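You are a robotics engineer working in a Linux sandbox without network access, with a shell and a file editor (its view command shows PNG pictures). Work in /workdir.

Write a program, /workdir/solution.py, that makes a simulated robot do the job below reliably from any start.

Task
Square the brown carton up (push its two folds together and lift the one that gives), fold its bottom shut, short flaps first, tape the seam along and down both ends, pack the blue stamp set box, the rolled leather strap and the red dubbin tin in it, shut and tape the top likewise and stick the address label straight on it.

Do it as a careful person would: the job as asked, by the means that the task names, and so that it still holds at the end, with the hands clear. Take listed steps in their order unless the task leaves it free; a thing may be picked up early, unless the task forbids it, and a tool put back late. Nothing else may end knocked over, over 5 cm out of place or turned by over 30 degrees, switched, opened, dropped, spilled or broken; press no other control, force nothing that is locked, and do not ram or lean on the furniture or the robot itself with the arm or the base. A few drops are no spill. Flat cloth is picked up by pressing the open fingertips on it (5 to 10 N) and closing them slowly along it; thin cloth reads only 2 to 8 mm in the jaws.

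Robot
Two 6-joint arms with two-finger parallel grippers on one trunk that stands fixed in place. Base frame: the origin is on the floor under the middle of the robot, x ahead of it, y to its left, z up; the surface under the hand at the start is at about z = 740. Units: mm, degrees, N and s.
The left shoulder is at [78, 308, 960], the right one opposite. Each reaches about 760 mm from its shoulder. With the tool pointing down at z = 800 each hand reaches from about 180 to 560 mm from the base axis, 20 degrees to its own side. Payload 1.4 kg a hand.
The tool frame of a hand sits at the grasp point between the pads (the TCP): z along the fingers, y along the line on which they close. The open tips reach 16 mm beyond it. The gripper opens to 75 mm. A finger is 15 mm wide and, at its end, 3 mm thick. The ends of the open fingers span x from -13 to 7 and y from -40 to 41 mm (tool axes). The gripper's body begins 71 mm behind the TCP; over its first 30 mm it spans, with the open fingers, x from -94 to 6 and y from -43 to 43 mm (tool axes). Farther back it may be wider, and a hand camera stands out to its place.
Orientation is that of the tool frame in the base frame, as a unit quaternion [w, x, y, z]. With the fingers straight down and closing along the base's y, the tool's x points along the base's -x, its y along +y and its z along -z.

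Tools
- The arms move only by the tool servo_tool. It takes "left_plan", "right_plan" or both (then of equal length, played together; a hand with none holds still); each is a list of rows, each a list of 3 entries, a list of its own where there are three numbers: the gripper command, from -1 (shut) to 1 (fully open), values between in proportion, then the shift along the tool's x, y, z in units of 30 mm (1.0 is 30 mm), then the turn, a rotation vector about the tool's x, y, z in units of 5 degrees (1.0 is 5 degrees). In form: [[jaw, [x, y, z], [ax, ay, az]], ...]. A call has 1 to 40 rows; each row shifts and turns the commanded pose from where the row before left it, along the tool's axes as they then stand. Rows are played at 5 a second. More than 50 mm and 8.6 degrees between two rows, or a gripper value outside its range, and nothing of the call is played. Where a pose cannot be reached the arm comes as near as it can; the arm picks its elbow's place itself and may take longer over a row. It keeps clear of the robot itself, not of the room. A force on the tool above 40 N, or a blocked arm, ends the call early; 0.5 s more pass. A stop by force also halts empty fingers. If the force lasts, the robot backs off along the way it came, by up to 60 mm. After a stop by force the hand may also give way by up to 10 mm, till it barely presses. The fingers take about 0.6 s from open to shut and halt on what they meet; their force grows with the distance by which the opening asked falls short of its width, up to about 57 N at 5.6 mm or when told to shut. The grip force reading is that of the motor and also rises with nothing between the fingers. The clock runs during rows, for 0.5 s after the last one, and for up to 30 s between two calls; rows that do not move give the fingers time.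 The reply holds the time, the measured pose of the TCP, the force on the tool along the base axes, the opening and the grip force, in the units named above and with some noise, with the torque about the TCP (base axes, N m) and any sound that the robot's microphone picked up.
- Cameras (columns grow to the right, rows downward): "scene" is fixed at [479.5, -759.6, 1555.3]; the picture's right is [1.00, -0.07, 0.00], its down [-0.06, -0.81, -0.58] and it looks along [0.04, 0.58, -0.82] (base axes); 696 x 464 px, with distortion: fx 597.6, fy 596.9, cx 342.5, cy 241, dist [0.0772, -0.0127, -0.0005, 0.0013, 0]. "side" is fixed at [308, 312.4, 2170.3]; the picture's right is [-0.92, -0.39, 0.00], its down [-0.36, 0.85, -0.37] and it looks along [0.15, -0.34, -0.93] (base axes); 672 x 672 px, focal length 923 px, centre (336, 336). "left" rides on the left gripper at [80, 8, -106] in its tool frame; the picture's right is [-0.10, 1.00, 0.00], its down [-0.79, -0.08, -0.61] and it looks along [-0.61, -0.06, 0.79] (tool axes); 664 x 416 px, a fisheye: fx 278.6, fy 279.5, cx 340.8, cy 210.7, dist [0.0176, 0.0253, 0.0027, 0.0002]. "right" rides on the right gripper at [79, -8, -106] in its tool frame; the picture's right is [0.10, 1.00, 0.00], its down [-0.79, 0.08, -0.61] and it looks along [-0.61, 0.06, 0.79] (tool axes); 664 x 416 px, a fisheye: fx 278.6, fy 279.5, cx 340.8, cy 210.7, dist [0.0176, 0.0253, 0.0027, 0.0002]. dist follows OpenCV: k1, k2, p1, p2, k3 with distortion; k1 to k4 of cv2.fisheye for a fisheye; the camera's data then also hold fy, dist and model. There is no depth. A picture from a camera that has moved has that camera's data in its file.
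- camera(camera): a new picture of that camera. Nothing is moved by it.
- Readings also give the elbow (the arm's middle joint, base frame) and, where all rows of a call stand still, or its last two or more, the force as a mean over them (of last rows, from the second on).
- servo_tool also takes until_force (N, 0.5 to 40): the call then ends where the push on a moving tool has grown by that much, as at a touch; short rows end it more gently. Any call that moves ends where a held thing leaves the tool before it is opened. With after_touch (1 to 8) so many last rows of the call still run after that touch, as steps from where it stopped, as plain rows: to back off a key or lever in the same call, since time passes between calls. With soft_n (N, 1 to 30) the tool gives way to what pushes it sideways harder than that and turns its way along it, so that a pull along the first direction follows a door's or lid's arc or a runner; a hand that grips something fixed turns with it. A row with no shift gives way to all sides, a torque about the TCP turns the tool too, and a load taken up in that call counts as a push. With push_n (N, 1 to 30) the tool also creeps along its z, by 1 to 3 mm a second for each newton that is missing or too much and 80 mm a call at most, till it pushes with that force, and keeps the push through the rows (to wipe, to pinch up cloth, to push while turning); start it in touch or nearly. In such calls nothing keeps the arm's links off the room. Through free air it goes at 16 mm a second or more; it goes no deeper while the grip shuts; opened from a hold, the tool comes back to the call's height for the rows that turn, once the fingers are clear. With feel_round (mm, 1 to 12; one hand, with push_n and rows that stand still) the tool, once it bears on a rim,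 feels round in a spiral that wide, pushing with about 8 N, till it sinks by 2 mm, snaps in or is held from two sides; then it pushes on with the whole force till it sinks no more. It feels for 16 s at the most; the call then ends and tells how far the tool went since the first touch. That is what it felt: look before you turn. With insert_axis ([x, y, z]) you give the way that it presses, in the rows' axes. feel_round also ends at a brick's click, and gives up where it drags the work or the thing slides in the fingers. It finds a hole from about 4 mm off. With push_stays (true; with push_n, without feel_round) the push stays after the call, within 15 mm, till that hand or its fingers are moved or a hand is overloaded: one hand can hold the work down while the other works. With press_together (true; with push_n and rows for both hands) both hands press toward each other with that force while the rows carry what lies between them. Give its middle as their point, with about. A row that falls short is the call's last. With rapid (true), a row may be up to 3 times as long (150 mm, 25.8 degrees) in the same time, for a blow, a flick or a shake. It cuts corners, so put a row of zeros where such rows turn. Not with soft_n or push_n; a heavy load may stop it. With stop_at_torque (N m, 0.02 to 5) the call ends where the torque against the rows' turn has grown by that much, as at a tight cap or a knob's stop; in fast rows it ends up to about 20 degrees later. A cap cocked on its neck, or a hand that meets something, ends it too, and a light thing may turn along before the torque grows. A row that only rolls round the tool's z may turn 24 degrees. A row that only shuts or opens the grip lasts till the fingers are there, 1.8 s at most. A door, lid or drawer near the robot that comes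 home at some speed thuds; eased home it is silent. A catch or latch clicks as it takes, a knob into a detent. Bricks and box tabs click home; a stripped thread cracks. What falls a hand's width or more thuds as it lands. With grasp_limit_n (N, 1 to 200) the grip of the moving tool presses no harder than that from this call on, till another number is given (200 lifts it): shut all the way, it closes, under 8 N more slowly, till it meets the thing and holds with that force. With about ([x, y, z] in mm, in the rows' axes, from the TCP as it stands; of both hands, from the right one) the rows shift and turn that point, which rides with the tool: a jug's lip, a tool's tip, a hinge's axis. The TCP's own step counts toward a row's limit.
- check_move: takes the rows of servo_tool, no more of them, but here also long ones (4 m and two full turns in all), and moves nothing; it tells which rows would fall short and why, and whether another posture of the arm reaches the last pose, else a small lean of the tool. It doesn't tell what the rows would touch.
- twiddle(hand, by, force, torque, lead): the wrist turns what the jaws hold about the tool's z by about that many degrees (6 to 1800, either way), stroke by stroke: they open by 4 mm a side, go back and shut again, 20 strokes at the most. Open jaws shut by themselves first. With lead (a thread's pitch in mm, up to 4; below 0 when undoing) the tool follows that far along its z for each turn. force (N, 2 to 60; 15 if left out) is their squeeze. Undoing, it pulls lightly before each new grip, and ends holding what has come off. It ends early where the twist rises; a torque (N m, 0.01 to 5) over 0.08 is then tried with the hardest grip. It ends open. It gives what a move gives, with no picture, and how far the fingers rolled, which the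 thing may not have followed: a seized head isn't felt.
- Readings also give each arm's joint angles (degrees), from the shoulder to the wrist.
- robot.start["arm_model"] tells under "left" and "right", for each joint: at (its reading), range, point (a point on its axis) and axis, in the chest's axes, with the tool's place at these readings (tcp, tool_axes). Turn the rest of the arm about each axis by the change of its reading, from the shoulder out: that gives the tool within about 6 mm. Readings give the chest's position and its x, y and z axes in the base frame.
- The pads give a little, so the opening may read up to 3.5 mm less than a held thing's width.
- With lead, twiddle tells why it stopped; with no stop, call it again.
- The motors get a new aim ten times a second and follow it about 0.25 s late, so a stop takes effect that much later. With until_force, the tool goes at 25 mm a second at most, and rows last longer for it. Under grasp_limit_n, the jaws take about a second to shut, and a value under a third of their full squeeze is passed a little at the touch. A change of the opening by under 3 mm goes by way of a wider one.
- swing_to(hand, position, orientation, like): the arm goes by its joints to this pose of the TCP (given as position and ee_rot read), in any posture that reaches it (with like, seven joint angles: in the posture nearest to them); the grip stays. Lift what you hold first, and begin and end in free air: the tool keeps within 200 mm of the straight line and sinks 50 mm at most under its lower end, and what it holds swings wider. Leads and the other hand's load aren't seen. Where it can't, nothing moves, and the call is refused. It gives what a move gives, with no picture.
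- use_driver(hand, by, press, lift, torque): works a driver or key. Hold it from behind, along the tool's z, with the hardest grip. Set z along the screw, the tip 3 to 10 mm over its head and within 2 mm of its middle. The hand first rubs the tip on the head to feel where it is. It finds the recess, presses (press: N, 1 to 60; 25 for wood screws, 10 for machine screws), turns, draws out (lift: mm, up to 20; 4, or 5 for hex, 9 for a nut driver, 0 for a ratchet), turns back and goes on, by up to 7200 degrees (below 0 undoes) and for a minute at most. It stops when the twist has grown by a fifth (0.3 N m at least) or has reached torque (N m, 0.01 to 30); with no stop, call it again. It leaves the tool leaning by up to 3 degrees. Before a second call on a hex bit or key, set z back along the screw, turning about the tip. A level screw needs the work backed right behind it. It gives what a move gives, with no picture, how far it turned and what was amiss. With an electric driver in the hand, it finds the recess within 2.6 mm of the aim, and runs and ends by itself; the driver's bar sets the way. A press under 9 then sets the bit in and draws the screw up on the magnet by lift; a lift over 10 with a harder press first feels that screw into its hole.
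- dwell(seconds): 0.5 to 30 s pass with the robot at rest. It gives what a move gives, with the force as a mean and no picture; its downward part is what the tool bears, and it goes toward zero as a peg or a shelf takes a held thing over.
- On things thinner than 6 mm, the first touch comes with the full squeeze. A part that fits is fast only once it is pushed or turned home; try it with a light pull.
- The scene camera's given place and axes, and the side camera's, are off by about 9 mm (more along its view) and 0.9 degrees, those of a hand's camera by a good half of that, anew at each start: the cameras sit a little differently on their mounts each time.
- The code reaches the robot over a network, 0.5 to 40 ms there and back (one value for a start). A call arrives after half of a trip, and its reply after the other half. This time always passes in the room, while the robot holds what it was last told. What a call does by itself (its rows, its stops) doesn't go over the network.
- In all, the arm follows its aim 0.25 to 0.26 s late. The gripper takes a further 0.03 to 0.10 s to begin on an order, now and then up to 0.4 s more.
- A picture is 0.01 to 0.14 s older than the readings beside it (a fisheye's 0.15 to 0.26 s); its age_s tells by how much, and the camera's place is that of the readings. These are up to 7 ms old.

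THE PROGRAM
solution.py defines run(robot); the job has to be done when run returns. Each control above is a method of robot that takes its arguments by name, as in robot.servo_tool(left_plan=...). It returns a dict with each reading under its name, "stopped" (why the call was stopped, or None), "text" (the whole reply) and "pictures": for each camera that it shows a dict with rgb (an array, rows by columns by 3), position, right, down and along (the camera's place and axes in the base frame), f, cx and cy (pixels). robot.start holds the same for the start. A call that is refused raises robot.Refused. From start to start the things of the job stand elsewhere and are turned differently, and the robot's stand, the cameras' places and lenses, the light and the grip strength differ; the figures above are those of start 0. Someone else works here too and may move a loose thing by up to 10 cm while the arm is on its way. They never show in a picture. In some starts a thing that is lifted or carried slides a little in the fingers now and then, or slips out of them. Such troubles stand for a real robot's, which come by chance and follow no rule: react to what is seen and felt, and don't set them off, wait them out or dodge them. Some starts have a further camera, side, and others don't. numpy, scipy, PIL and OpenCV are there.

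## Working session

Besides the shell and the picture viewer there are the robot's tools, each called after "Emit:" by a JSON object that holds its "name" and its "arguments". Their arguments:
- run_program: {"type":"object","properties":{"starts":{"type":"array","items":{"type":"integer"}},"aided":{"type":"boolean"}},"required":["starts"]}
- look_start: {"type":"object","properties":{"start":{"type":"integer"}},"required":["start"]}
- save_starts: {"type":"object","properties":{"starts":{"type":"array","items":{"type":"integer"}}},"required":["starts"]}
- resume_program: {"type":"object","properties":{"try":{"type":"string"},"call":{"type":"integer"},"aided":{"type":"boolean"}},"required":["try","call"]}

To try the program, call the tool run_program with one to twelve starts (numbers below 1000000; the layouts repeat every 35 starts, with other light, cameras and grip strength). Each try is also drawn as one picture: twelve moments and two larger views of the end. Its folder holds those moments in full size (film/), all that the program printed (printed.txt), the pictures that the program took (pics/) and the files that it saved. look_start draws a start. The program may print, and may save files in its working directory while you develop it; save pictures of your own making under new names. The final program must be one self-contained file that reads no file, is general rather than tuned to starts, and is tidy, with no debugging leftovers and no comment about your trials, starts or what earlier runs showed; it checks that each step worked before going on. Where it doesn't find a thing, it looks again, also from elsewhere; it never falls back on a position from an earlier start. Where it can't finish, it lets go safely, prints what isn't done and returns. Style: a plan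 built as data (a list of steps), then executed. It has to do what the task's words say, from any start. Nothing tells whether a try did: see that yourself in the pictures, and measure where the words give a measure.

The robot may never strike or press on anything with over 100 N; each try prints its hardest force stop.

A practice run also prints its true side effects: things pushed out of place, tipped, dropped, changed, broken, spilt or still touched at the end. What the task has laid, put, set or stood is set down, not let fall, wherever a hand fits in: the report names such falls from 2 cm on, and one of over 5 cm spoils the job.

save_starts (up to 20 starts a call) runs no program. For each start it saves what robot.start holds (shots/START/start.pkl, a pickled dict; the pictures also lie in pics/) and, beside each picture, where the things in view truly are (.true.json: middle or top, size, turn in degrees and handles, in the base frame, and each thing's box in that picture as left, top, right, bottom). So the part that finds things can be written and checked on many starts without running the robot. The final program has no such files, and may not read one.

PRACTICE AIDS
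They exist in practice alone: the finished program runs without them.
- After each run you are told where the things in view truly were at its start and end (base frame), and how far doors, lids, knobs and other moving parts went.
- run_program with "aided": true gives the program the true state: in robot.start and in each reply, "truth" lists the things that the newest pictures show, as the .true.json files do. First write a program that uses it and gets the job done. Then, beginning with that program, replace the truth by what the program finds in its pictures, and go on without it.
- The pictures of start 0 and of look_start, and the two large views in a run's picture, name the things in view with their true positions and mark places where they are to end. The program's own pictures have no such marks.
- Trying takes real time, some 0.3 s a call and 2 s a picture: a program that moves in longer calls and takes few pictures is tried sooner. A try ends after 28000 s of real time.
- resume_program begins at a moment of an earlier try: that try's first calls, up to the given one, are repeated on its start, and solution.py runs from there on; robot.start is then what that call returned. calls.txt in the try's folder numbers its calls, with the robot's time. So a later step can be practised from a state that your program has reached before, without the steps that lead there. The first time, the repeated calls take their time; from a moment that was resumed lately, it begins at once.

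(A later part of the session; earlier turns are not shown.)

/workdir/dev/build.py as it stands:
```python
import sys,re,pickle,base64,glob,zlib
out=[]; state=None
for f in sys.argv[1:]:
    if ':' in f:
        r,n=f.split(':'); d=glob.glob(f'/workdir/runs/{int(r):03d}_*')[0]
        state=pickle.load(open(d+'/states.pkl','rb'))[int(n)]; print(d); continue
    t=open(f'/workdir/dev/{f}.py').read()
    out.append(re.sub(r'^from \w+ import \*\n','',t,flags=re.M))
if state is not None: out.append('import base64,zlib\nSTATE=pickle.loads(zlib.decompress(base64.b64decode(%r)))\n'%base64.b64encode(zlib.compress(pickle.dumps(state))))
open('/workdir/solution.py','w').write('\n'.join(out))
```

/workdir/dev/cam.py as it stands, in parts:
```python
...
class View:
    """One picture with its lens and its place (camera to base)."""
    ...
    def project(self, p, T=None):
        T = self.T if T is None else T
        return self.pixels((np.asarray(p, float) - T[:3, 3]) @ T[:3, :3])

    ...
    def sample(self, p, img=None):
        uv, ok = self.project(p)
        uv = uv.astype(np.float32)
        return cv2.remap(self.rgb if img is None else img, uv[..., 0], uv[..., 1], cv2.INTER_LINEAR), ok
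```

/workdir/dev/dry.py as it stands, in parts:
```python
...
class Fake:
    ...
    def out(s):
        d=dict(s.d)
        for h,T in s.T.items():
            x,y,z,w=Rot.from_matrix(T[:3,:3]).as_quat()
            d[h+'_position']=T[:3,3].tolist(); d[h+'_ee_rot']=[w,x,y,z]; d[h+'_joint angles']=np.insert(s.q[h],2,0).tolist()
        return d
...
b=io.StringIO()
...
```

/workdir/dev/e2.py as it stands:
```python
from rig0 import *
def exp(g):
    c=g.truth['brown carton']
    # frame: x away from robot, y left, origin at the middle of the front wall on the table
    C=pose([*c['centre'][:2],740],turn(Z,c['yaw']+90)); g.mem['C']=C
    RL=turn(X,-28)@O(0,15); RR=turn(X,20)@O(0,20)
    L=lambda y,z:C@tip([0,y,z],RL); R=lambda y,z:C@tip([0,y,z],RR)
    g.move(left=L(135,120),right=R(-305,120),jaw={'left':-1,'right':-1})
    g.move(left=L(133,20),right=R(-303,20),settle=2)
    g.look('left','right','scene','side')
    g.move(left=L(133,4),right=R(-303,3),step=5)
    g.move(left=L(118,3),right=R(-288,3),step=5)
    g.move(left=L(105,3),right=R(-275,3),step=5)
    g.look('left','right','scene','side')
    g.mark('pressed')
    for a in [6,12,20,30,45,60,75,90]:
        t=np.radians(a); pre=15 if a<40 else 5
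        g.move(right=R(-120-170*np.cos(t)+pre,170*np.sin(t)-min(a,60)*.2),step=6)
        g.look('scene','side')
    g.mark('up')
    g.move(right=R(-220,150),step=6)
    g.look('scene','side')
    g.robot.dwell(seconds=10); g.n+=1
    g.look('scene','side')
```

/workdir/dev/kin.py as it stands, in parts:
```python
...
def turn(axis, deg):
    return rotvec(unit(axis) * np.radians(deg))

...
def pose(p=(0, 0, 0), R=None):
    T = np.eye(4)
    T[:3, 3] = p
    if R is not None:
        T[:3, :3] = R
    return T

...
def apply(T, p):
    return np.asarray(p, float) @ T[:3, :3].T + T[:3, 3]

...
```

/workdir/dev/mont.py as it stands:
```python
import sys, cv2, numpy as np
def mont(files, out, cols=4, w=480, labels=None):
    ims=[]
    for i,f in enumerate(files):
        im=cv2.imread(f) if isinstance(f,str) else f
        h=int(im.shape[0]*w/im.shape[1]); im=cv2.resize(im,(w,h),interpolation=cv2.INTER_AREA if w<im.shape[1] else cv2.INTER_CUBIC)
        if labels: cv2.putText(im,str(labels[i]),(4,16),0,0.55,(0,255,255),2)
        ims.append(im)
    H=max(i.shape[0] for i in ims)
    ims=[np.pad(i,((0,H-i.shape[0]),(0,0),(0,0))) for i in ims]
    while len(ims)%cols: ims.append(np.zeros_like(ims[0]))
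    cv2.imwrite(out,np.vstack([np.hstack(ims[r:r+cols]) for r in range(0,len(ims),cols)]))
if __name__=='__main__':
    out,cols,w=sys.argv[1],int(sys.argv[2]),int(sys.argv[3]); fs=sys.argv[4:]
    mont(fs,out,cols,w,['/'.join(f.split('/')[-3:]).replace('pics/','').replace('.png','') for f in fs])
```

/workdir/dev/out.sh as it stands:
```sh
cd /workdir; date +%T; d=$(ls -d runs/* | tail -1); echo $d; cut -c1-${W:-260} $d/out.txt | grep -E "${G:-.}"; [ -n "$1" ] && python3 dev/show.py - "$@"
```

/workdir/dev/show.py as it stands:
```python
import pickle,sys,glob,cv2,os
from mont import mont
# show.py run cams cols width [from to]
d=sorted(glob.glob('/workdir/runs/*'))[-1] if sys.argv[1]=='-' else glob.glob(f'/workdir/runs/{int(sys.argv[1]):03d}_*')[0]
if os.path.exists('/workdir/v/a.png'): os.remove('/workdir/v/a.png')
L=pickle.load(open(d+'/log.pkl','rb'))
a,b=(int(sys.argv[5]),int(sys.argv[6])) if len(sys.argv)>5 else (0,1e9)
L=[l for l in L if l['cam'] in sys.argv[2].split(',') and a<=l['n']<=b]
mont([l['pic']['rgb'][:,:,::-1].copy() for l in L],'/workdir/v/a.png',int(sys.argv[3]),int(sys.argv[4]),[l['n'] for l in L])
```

Emit:
{"name": "resume_program", "arguments": {"try": "008_start1", "call": 43, "aided": true}}

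```text
start 1: the program ran to its end; ended at 130 s after 43 calls; force stops 2, the hardest at 51 N; side effects: prize carton right is still touched; picture: runs/010_start1/film.png
truly, at the start (base frame, mm): brown carton middle [424.0, -41.0, 742.0], turned -84.0 degrees; blue stamp set box middle [429.0, 225.0, 762.0], turned -90.0 degrees; brown carton inside top [380.0, -46.0, 828.0], turned -84.0 degrees; rolled leather strap middle [341.0, 268.0, 760.0], turned -90.0 degrees; red dubbin tin middle [341.0, 182.0, 764.0], turned -90.0 degrees; address label middle [537.0, 193.0, 815.0], turned -89.0 degrees; brown carton left bottom flap middle [331.0, -15.0, 749.0], turned to 0.0 degrees (shut 90.0, open 0.0); brown carton front bottom flap middle [331.0, -51.0, 742.0], turned to 0.0 degrees (shut 90.0, open 0.0); brown carton back bottom flap middle [348.0, -220.0, 752.0], turned to 0.0 degrees (shut 90.0, open 0.0); brown carton left wall middle [421.0, -7.0, 749.0], turned to 2.0 degrees (shut 90.0, open 0.0); brown carton right bottom flap middle [355.0, -254.0, 745.0], turned to -0.0 degrees (shut 90.0, open 0.0); brown carton back wall middle [441.0, -211.0, 752.0], turned to 178.0 degrees (shut 90.0, open 0.0); brown carton right wall middle [445.0, -246.0, 745.0], turned to 2.0 degrees (shut 90.0, open 0.0); brown carton left top flap middle [510.0, 2.0, 749.0], turned to 0.0 degrees (shut 90.0, open 0.0); brown carton front top flap middle [518.0, -32.0, 742.0], turned to 0.0 degrees (shut 90.0, open 0.0); brown carton back top flap middle [535.0, -201.0, 752.0], turned to 0.0 degrees (shut 90.0, open 0.0)
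truly, at the end (base frame, mm): brown carton middle [494.0, -66.0, 742.0], turned -85.0 degrees; blue stamp set box middle [429.0, 225.0, 762.0], turned -90.0 degrees; brown carton inside top [450.0, -70.0, 828.0], turned -85.0 degrees; rolled leather strap middle [341.0, 268.0, 760.0], turned -90.0 degrees; red dubbin tin middle [341.0, 182.0, 764.0], turned -90.0 degrees; address label middle [537.0, 193.0, 815.0], turned -89.0 degrees; brown carton right wall middle [499.0, -127.0, 805.0], turned to 135.0 degrees (shut 90.0, open 0.0); brown carton right bottom flap middle [410.0, -135.0, 805.0], turned to -0.0 degrees (shut 90.0, open 0.0); brown carton right top flap middle [589.0, -120.0, 805.0], turned to -0.0 degrees (shut 90.0, open 0.0); prize tray middle [383.0, 225.0, 746.0], turned -90.0 degrees; brown carton left bottom flap middle [389.0, 107.0, 802.0], turned to -0.0 degrees (shut 90.0, open 0.0); brown carton back wall middle [484.0, 53.0, 866.0], turned to 45.0 degrees (shut 90.0, open 0.0); brown carton front bottom flap middle [401.0, -74.0, 742.0], turned to 1.0 degrees (shut 90.0, open 0.0); brown carton front top flap middle [588.0, -59.0, 742.0], turned to 0.8 degrees (shut 90.0, open 0.0); brown carton back bottom flap middle [391.0, 46.0, 865.0], turned to 0.0 degrees (shut 90.0, open 0.0); brown carton left wall middle [479.0, 114.0, 802.0], turned to 135.0 degrees (shut 90.0, open 0.0)
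truly, parts that move: brown carton left bottom flap turns from 90 (shut) to 0 (open) degrees: 0 at the start, 0 to 0 on the way, -0 at the end; brown carton front bottom flap turns from 90 (shut) to 0 (open) degrees: 0 at the start, 0 to 1.1 on the way, 1 at the end; brown carton back bottom flap turns from 90 (shut) to 0 (open) degrees: 0 at the start, 0 to 0 on the way, 0 at the end; brown carton left wall turns from 90 (shut) to 0 (open) degrees: 2 at the start, 2 to 135.1 on the way, 135 at the end; brown carton right bottom flap turns from 90 (shut) to 0 (open) degrees: -0 at the start, -0 to -0 on the way, -0 at the end; brown carton back wall turns from 90 (shut) to 0 (open) degrees: 178 at the start, 45 to 178 on the way, 45 at the end; brown carton right wall turns from 90 (shut) to 0 (open) degrees: 2 at the start, 2 to 135.1 on the way, 135 at the end; brown carton left top flap turns from 90 (shut) to 0 (open) degrees: 0 at the start, 0 to 0 on the way, -0 at the end
```

```bash
cd /workdir; W=150 dev/out.sh side,left 6 280
```

```text
16:01:02
runs/010_start1
44 l [401.4  80.2 757.5] err [-0.6  5.3 -3.7] [ 1.4  0.2 -0.4] F [ 1.9  0.9 -2.1] w 0.0 q [ 24  35 121  -3  76  38] dq [-0.2  0.4 -0.3  0.9  0.8 -1.2]
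44 r [ 440.3 -188.5  903.3] err [ 2.8 -1.7  0.1] [-1.  -0.4 -0.9] F [-2.4 -0.4  0.1] w 0.1 q [  8  19 102  37  73   8] dq [ 0.1  0.  -0.2 -0.3  1.3  0
45 l [405.6 -39.7 762.3] err [-0.4  3.4  1.1] [ 0.4 -0.1 -0.7] F [-2.3  3.   1.3] w 0.0 q [ 38  44 103   3  82  51] dq [-0.3 -0.4  0.3  0.3 -0.2 -1. ]
45 r [ 444.9 -310.8  902.1] err [ 3.4 -6.  -1.1] [-1.  -0.3 -0.6] F [-2.3 -0.1 -0.4] w 0.1 q [-10  22  97  45  67 -11] dq [-0.5  0.3 -0.3 -0.6  1.1  0
  LOOK 46 ton [ 430 -169  742] yaw -81.0 tilt 0 babf=0 batf=0 baw=95 fbf=1 lbf=0 ltf=0 lw=84 rbf=0 rtf=0 rw=84
47 l [402.8 -31.3 746.3] err [-2.3  5.3 -8. ] [2.2 1.5 0.8] F [ 1.1  2.3 -0.1] w 0.0 q [ 29  56 123 -57  59  66] dq [-0.1 -0.4  0.4  2.9  1.1 -0.9]
  LOOK 48 ton [ 429 -165  742] yaw -81.0 tilt 0 babf=0 batf=0 baw=96 fbf=1 lbf=0 ltf=0 lw=83 rbf=0 rtf=0 rw=83
49 r [ 433.3 -251.3  894.4] err [-0.3 -2.7 -1.7] [-0.2  0.1  0.9] F [ 2.8 -1.4  0.8] w 0.1 q [ -2  19 104  40  68  -4] dq [-0.3  0.5 -0.3  0.5 -0.1 -1
  LOOK 50 ton [ 429 -165  744] yaw -82.0 tilt 1 babf=0 baw=71 fbf=1 ftf=0 lbf=0 ltf=0 lw=108 rbf=0 rtf=0 rw=108
51 r [ 455.7 -419.   835.6] err [-1.9  0.2  0.2] [-0.2  0.8 -0.6] F [-2.2  1.3  1.5] w 0.1 q [-25  39  87  47  64 -27] dq [ 0.1 -0.1  0.1  0.3  0.6  0
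  LOOK 52 ton [ 431 -168  742] yaw -81.0 tilt 0 babf=0 baw=137 fbf=1 lbf=0 ltf=0 lw=43 rbf=0 rtf=0 rw=43 gun [ 474 -454  769] yaw 11.0 tilt 0
MARK  53
54 r [ 429.  -214.7  877.7] err [-1.5 -3.1 -1.5] [-0.5  0.3  0.7] F [ 2.1 -2.4  0.2] w 0.1 q [  4  20 107  34  70   1] dq [-0.3  0.4 -0.2  0.6  0.1 -1
  LOOK 55 ton [ 432 -175  744] yaw -81.0 tilt 1 babf=0 batf=0 baw=52 fbf=1 lbf=0 ltf=0 lw=128 rbf=0 rtf=0 rw=128
56 r [ 462.1 -417.3  837.2] err [-0.8 -0.6  1.8] [-0.2  0.7 -0.5] F [-2.9  1.5  0.4] w 0.1 q [-24  40  84  48  63 -27] dq [ 0.   0.  -0.6  0.8  0.5  0
  LOOK 57 ton [ 435 -174  742] yaw -80.0 tilt 0 baw=121 fbf=1 ftf=0 lbf=0 ltf=0 lw=58 rbf=0 rtf=0 rw=58 gun [ 474 -454  769] yaw 11.0 tilt 0
MARK  58
59 r [ 434.6 -219.5  878.2] err [-0.6 -1.9 -1. ] [-0.3  0.1  0.9] F [ 2.1 -0.7  0.4] w 0.1 q [  3  21 105  35  69  -1] dq [-0.1  0.3 -0.3  0.5  0.  -1
  LOOK 60 ton [ 435 -176  743] yaw -80.0 tilt 1 babf=0 batf=0 baw=53 fbf=1 lbf=0 ltf=0 lw=126 rbf=0 rtf=0 rw=126
61 l [376.7 165.2 887.7] err [7.3 1.9 1.4] [ 0.4 -1.2  1. ] F [ 0.2 -1.1 -1.2] w 0.0 q [ -4  14 143 -20  34  40] dq [-0.1  0.4 -0.3 -1.9  0.8  0.8]
62 r [ 432.9 -187.2  860.8] err [2.8 1.1 7.1] [ 0.7 -0.6  0.7] F [-1.3 -4.9 13.4] w 0.1 q [  8  22 109  28  70   5] dq [-0.2 -0.5 -0.9  0.8 -0.8 -0.5]
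  LOOK 63 ton [ 437 -159  742] yaw -79.0 tilt 0 babf=0 batf=0 baw=45 fbf=1 ftf=0 lw=135 rbf=0 rtf=0 rw=135
64 r [ 469.2 -420.7  836.2] err [-2.1  1.4  0.8] [-0.2  0.7 -0.4] F [-2.6  1.9 -0.5] w 0.1 q [-24  42  81  50  63 -28] dq [ 0.2 -0.3  0.2  0.2  0.6  0
  LOOK 65 ton [ 437 -159  742] yaw -79.0 tilt 0 baw=100 lbf=0 ltf=0 lw=79 rbf=0 rtf=0 rw=79 gun [ 474 -454  769] yaw 11.0 tilt 0
MARK  66
67 l [399.2 -27.4 753.6] err [-6.  -0.3 -0.7] [ 0.1  0.3 -1.1] F [-1.3  1.6  1.8] w 0.0 q [ 29  56 126 -62  59  67] dq [ 0.2 -0.1  0.5  0.2 -0.8 -0.6]
68 r [ 437.7 -203.8  878.5] err [-0.3 -1.2 -0.7] [-0.5  0.2  0.8] F [ 2.4 -1.1 -0.3] w 0.1 q [  6  22 104  36  70   1] dq [-0.1  0.4 -0.6  0.8  0.1 -1
  LOOK 69 ton [ 441 -166  744] yaw -79.0 tilt 1 babf=0 batf=0 baw=51 fbf=1 lbf=0 ltf=0 lw=128 rbf=0 rtf=0 rw=128
70 l [372.6 182.3 887.6] err [7.1 5.2 1.3] [ 0.3 -1.2  1.4] F [-0.2  0.4 -1.8] w 0.0 q [ -7  13 144 -17  32  37] dq [-0.7  0.2 -0.3 -1.5  0.5  0.5]
71 r [ 451.5 -137.2  851.3] err [23.4 14.4 29.9] [ 6.2 -5.5  0.4] F [-5.8 -9.5 35.3] w 0.1 q [ 13  25 110  16  67  11] dq [-0.7 -2.2 -1.3 -3.7 -4.8  1
  LOOK 72 ton [ 465 -106  742] yaw -78.0 tilt 0 babf=0 baw=45 fbf=1 ftf=0 lbf=0 lw=135 rbf=0 rtf=0 rw=135
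73 r [ 476.2 -405.6  836.8] err [-1.4  0.8  1.4] [-0.4  0.8 -0.4] F [-2.3  1.9  0. ] w 0.1 q [-22  42  80  50  64 -27] dq [ 0.3 -0.1 -0.1  0.5  0.7  0
  LOOK 74 ton [ 459 -108  742] yaw -80.0 tilt 0 baw=92 lbf=0 ltf=0 lw=88 rbf=0 rtf=0 rw=88 gun [ 474 -454  769] yaw 11.0 tilt 0
MARK  75
76 l [428.5  22.2 755.2] err [-1.  -2.2  0.9] [-0.2  0.1 -0.6] F [-1.8  1.8  1.3] w 0.0 q [ 20  55 124 -57  50  62] dq [ 0.2 -0.  -0.4  0.7 -0.5 -0.2]
77 r [ 457.6 -154.2  881. ] err [-1.6 -2.6  1.8] [-0.3  0.1  0.9] F [ 0.3 -1.7  0.5] w 0.1 q [12 27 97 35 72  8] dq [-0.2 -0.1 -0.3  1.  -0.2 -1.2]
  LOOK 78 ton [ 463 -121  745] yaw -81.0 tilt 1 babf=0 batf=0 baw=50 fbf=1 ftf=0 lbf=0 ltf=0 lw=129 rbf=0 rtf=0 rw=129
79 l [397.8 231.9 885.7] err [ 4.4  2.6 -0.6] [ 0.8 -0.8  1.2] F [-0.4  0.  -0.5] w 0.0 q [-15  20 130   4  27  21] dq [-0.1 -0.3  0.5 -2.6  0.9  1.6]
  !! [('stopped in row 11 (right hand)', 'the force on the tool passed its limit at 49 N (the readings are from after the stop); the commanded pose is
80 r [482.5 -93.5 863.1] err [34.6 -5.8 78.6] [ 5.  -8.  -0.3] F [-1.5 -3.1  5.7] w 0.1 q [ 18  30 100  17  73  17] dq [-3.2 -8.4 -3.3  3.  -3.2 -1.5]
  LOOK 81 ton [494 -67 742] yaw -85.0 tilt 0 babf=0 baw=45 fbf=1 ftf=0 lbf=0 lw=135 rbf=0 rtf=0 rw=135
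  !! [('stopped in row 5 (right hand)', 'the force on the tool passed its limit at 51 N (the readings are from after the stop); the commanded pose is 
82 r [482.8 -93.9 863.2] err [-12.5 262.2  27.8] [ 5.6 -8.3 -0.5] F [ 1.7 -2.5  7.6] w 0.1 q [ 18  29 101  16  72  17] dq [ 33.4 -12.4  18.6 -28.9   8
  LOOK 83 ton [494 -67 742] yaw -85.0 tilt 0 babf=0 baw=45 fbf=1 ftf=0 lbf=0 lw=135 rbf=0 rtf=0 rw=135
MARK  84
  LOOK 86 ton [494 -66 742] yaw -85.0 tilt 0 babf=0 baw=45 fbf=1 ftf=0 lbf=0 lw=135 rbf=0 rtf=0 rw=135
```

View /workdir/v/a.png

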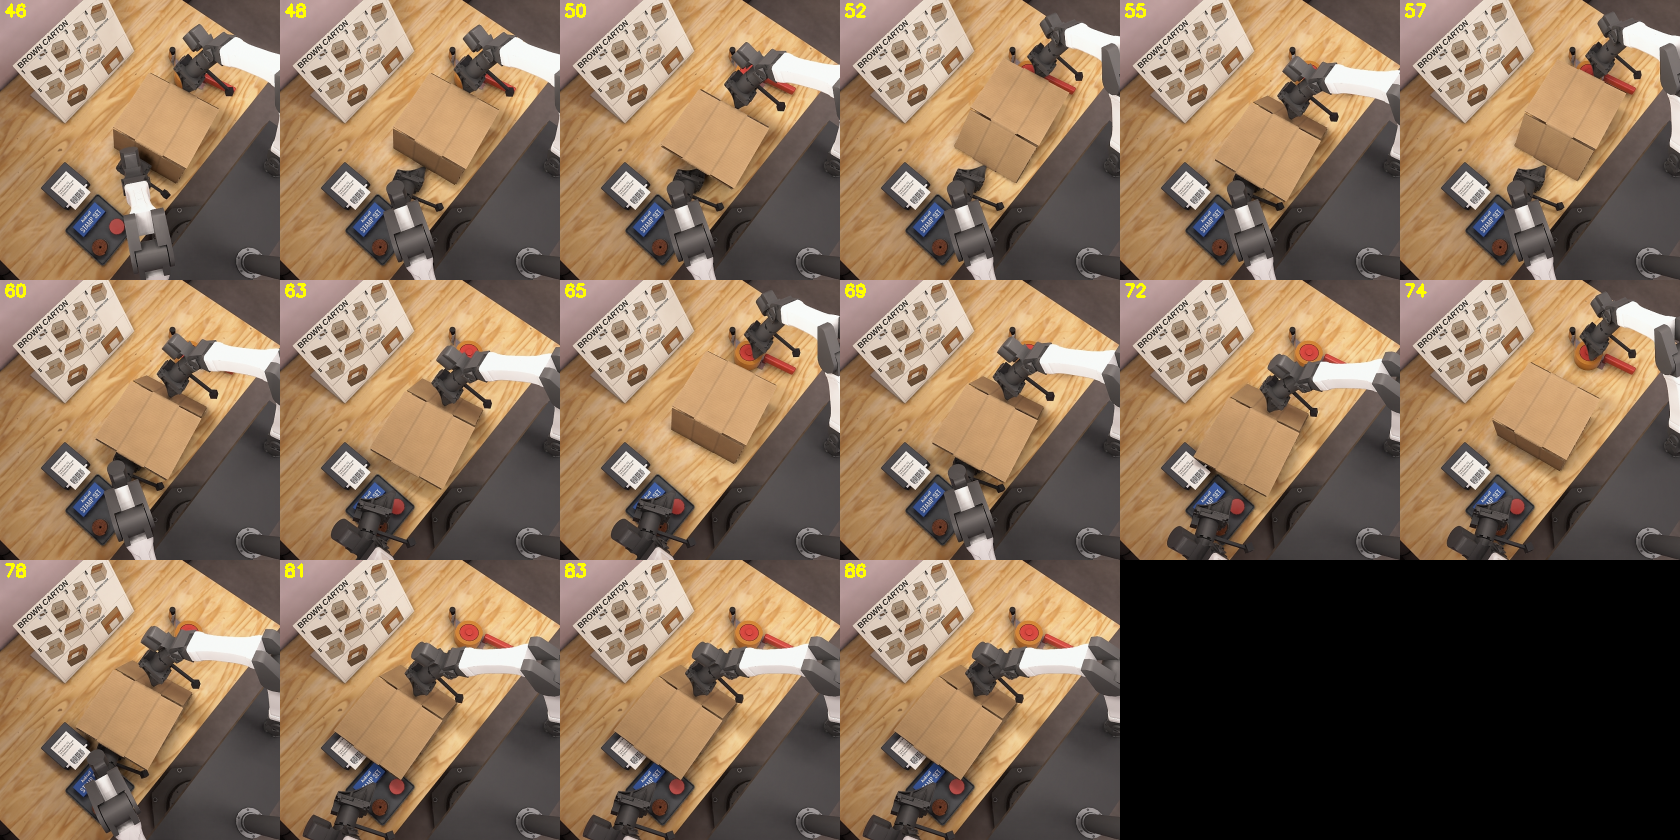

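```bash
cd /workdir
cat > dev/a2.py <<'E'
import pickle,json,glob
from cam import *
from mont import mont
ims=[]
for s,c in [(11,'scene'),(19,'scene'),(3,'side'),(14,'scene')]:
    d=pickle.load(open(f'shots/{s}/start.pkl','rb')); v=View(d['pictures'][c]); im=(255*(v.rgb[:,:,::-1]/255.)**0.6).astype(np.uint8).copy()
    for z in (893,853):
        P=np.array([[x,y,z] for x,y in [(160,-400),(160,400),(-80,400),(-80,-400),(160,-400)]],float)
        P=np.concatenate([np.linspace(a,b,60) for a,b in zip(P,P[1:])]); uv,ok=v.project(P)
        for p in uv[ok]: cv2.circle(im,tuple(p.round().astype(int)),1,(0,255,0),-1)
    ims.append(im)
mont(ims,'v/a.png',4,450)
for s in range(35):
    d=pickle.load(open(f'shots/{s}/start.pkl','rb')); v=View(d['pictures']['side'])
    G=np.stack(np.meshgrid(np.arange(1000,150,-4.),np.arange(450,-800,-4.),[760],indexing='ij'),-1)[:,:,0]
    im,ok=v.sample(G); im=im[:,:,::-1].copy()
    for x in range(200,1000,200): cv2.line(im,(0,(1000-x)//4),(400,(1000-x)//4),(255,255,0),1)
    for y in (300,0,-300,-600): cv2.line(im,((450-y)//4,0),((450-y)//4,400),(255,255,0),1)
    ims.append(im)
mont(ims[4:],'v/b.png',6,313,range(35))
E
python3 dev/a2.py
```

```text
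(no output)
```

View /workdir/v/a.png

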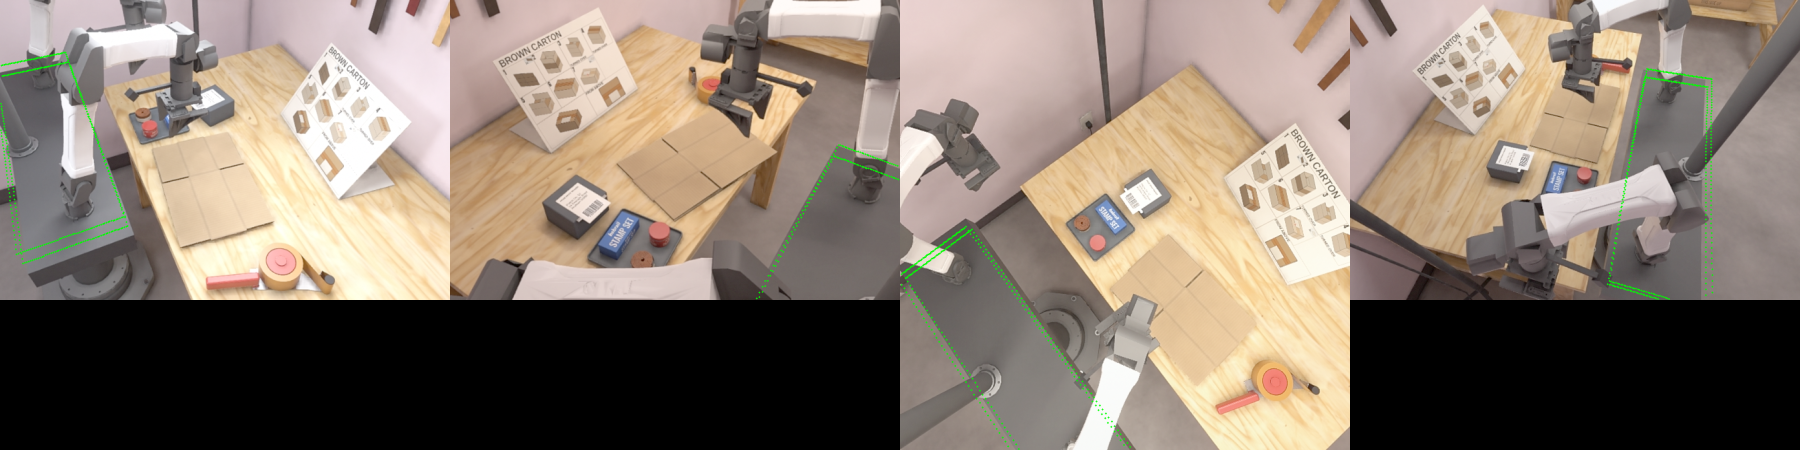

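View /workdir/v/b.png

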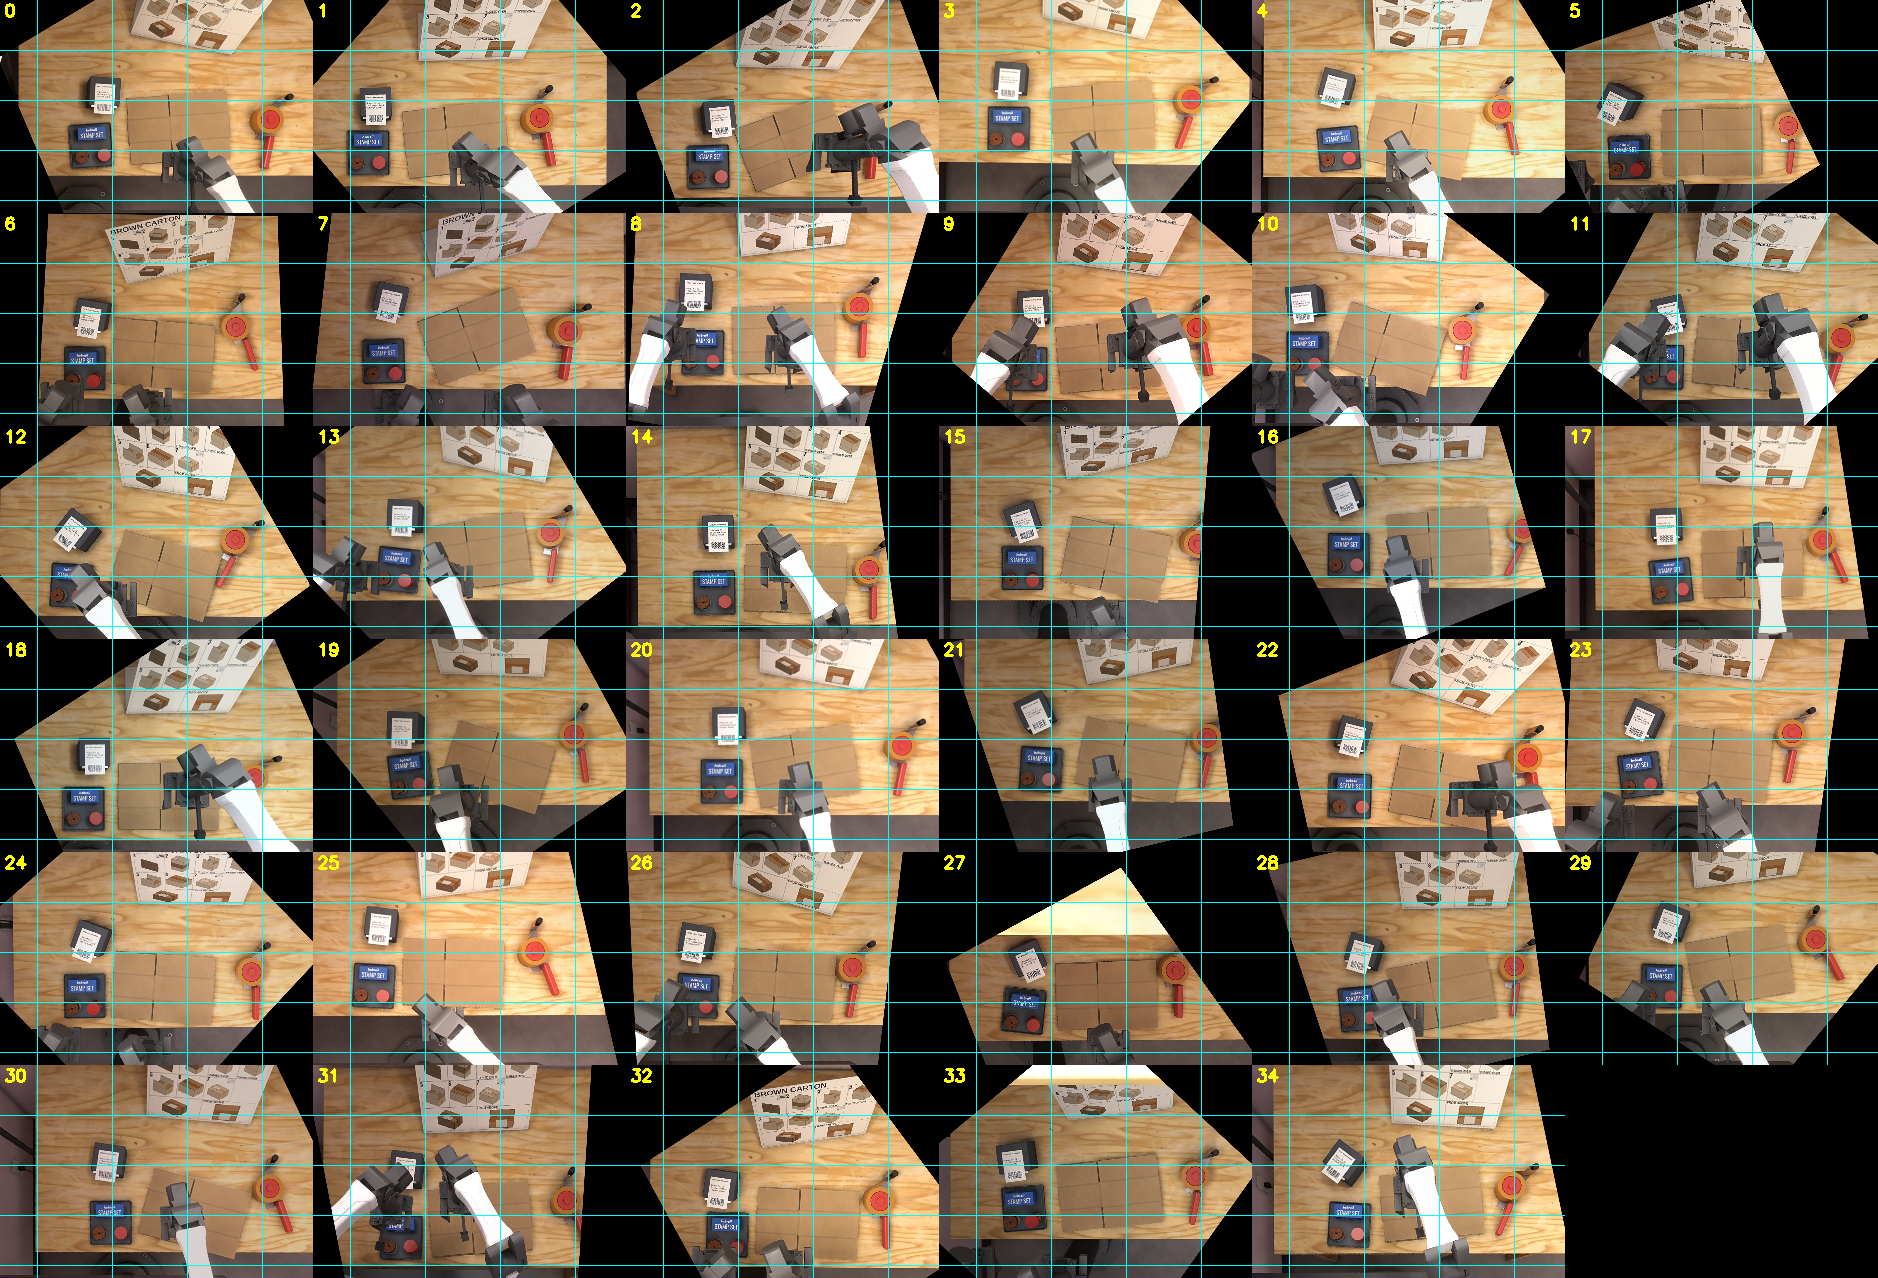

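```bash
cd /workdir
cat > dev/a3.py <<'E'
import pickle,json,glob
from cam import *
from mont import mont
V=dict(pickle.load(open('runs/006_start6/views.pkl','rb')))
Gn=pose([515,-494,769],turn(Z,18))
ims=[]
for n,z in [(3,25),(3,-27),(55,25),(22,25),(2,25),(58,25)]:
    v=V[n]
    G=np.stack(np.meshgrid(np.arange(-170,170,.4),np.arange(80,-80,-.4),[z]),-1)[:,:,0]
    im,ok=v.sample(apply(Gn,G)); im=im[:,:,::-1].copy()
    for x in range(-160,170,20):
        for y in range(-60,80,20): cv2.circle(im,(int((x+170)/.4),int((80-y)/.4)),2 if x%100==0 and y==0 else 1,(255,255,0),-1)
    ims.append(im)
mont(ims,'v/a.png',2,850)
E
python3 dev/a3.py
```

```text
(no output)
```

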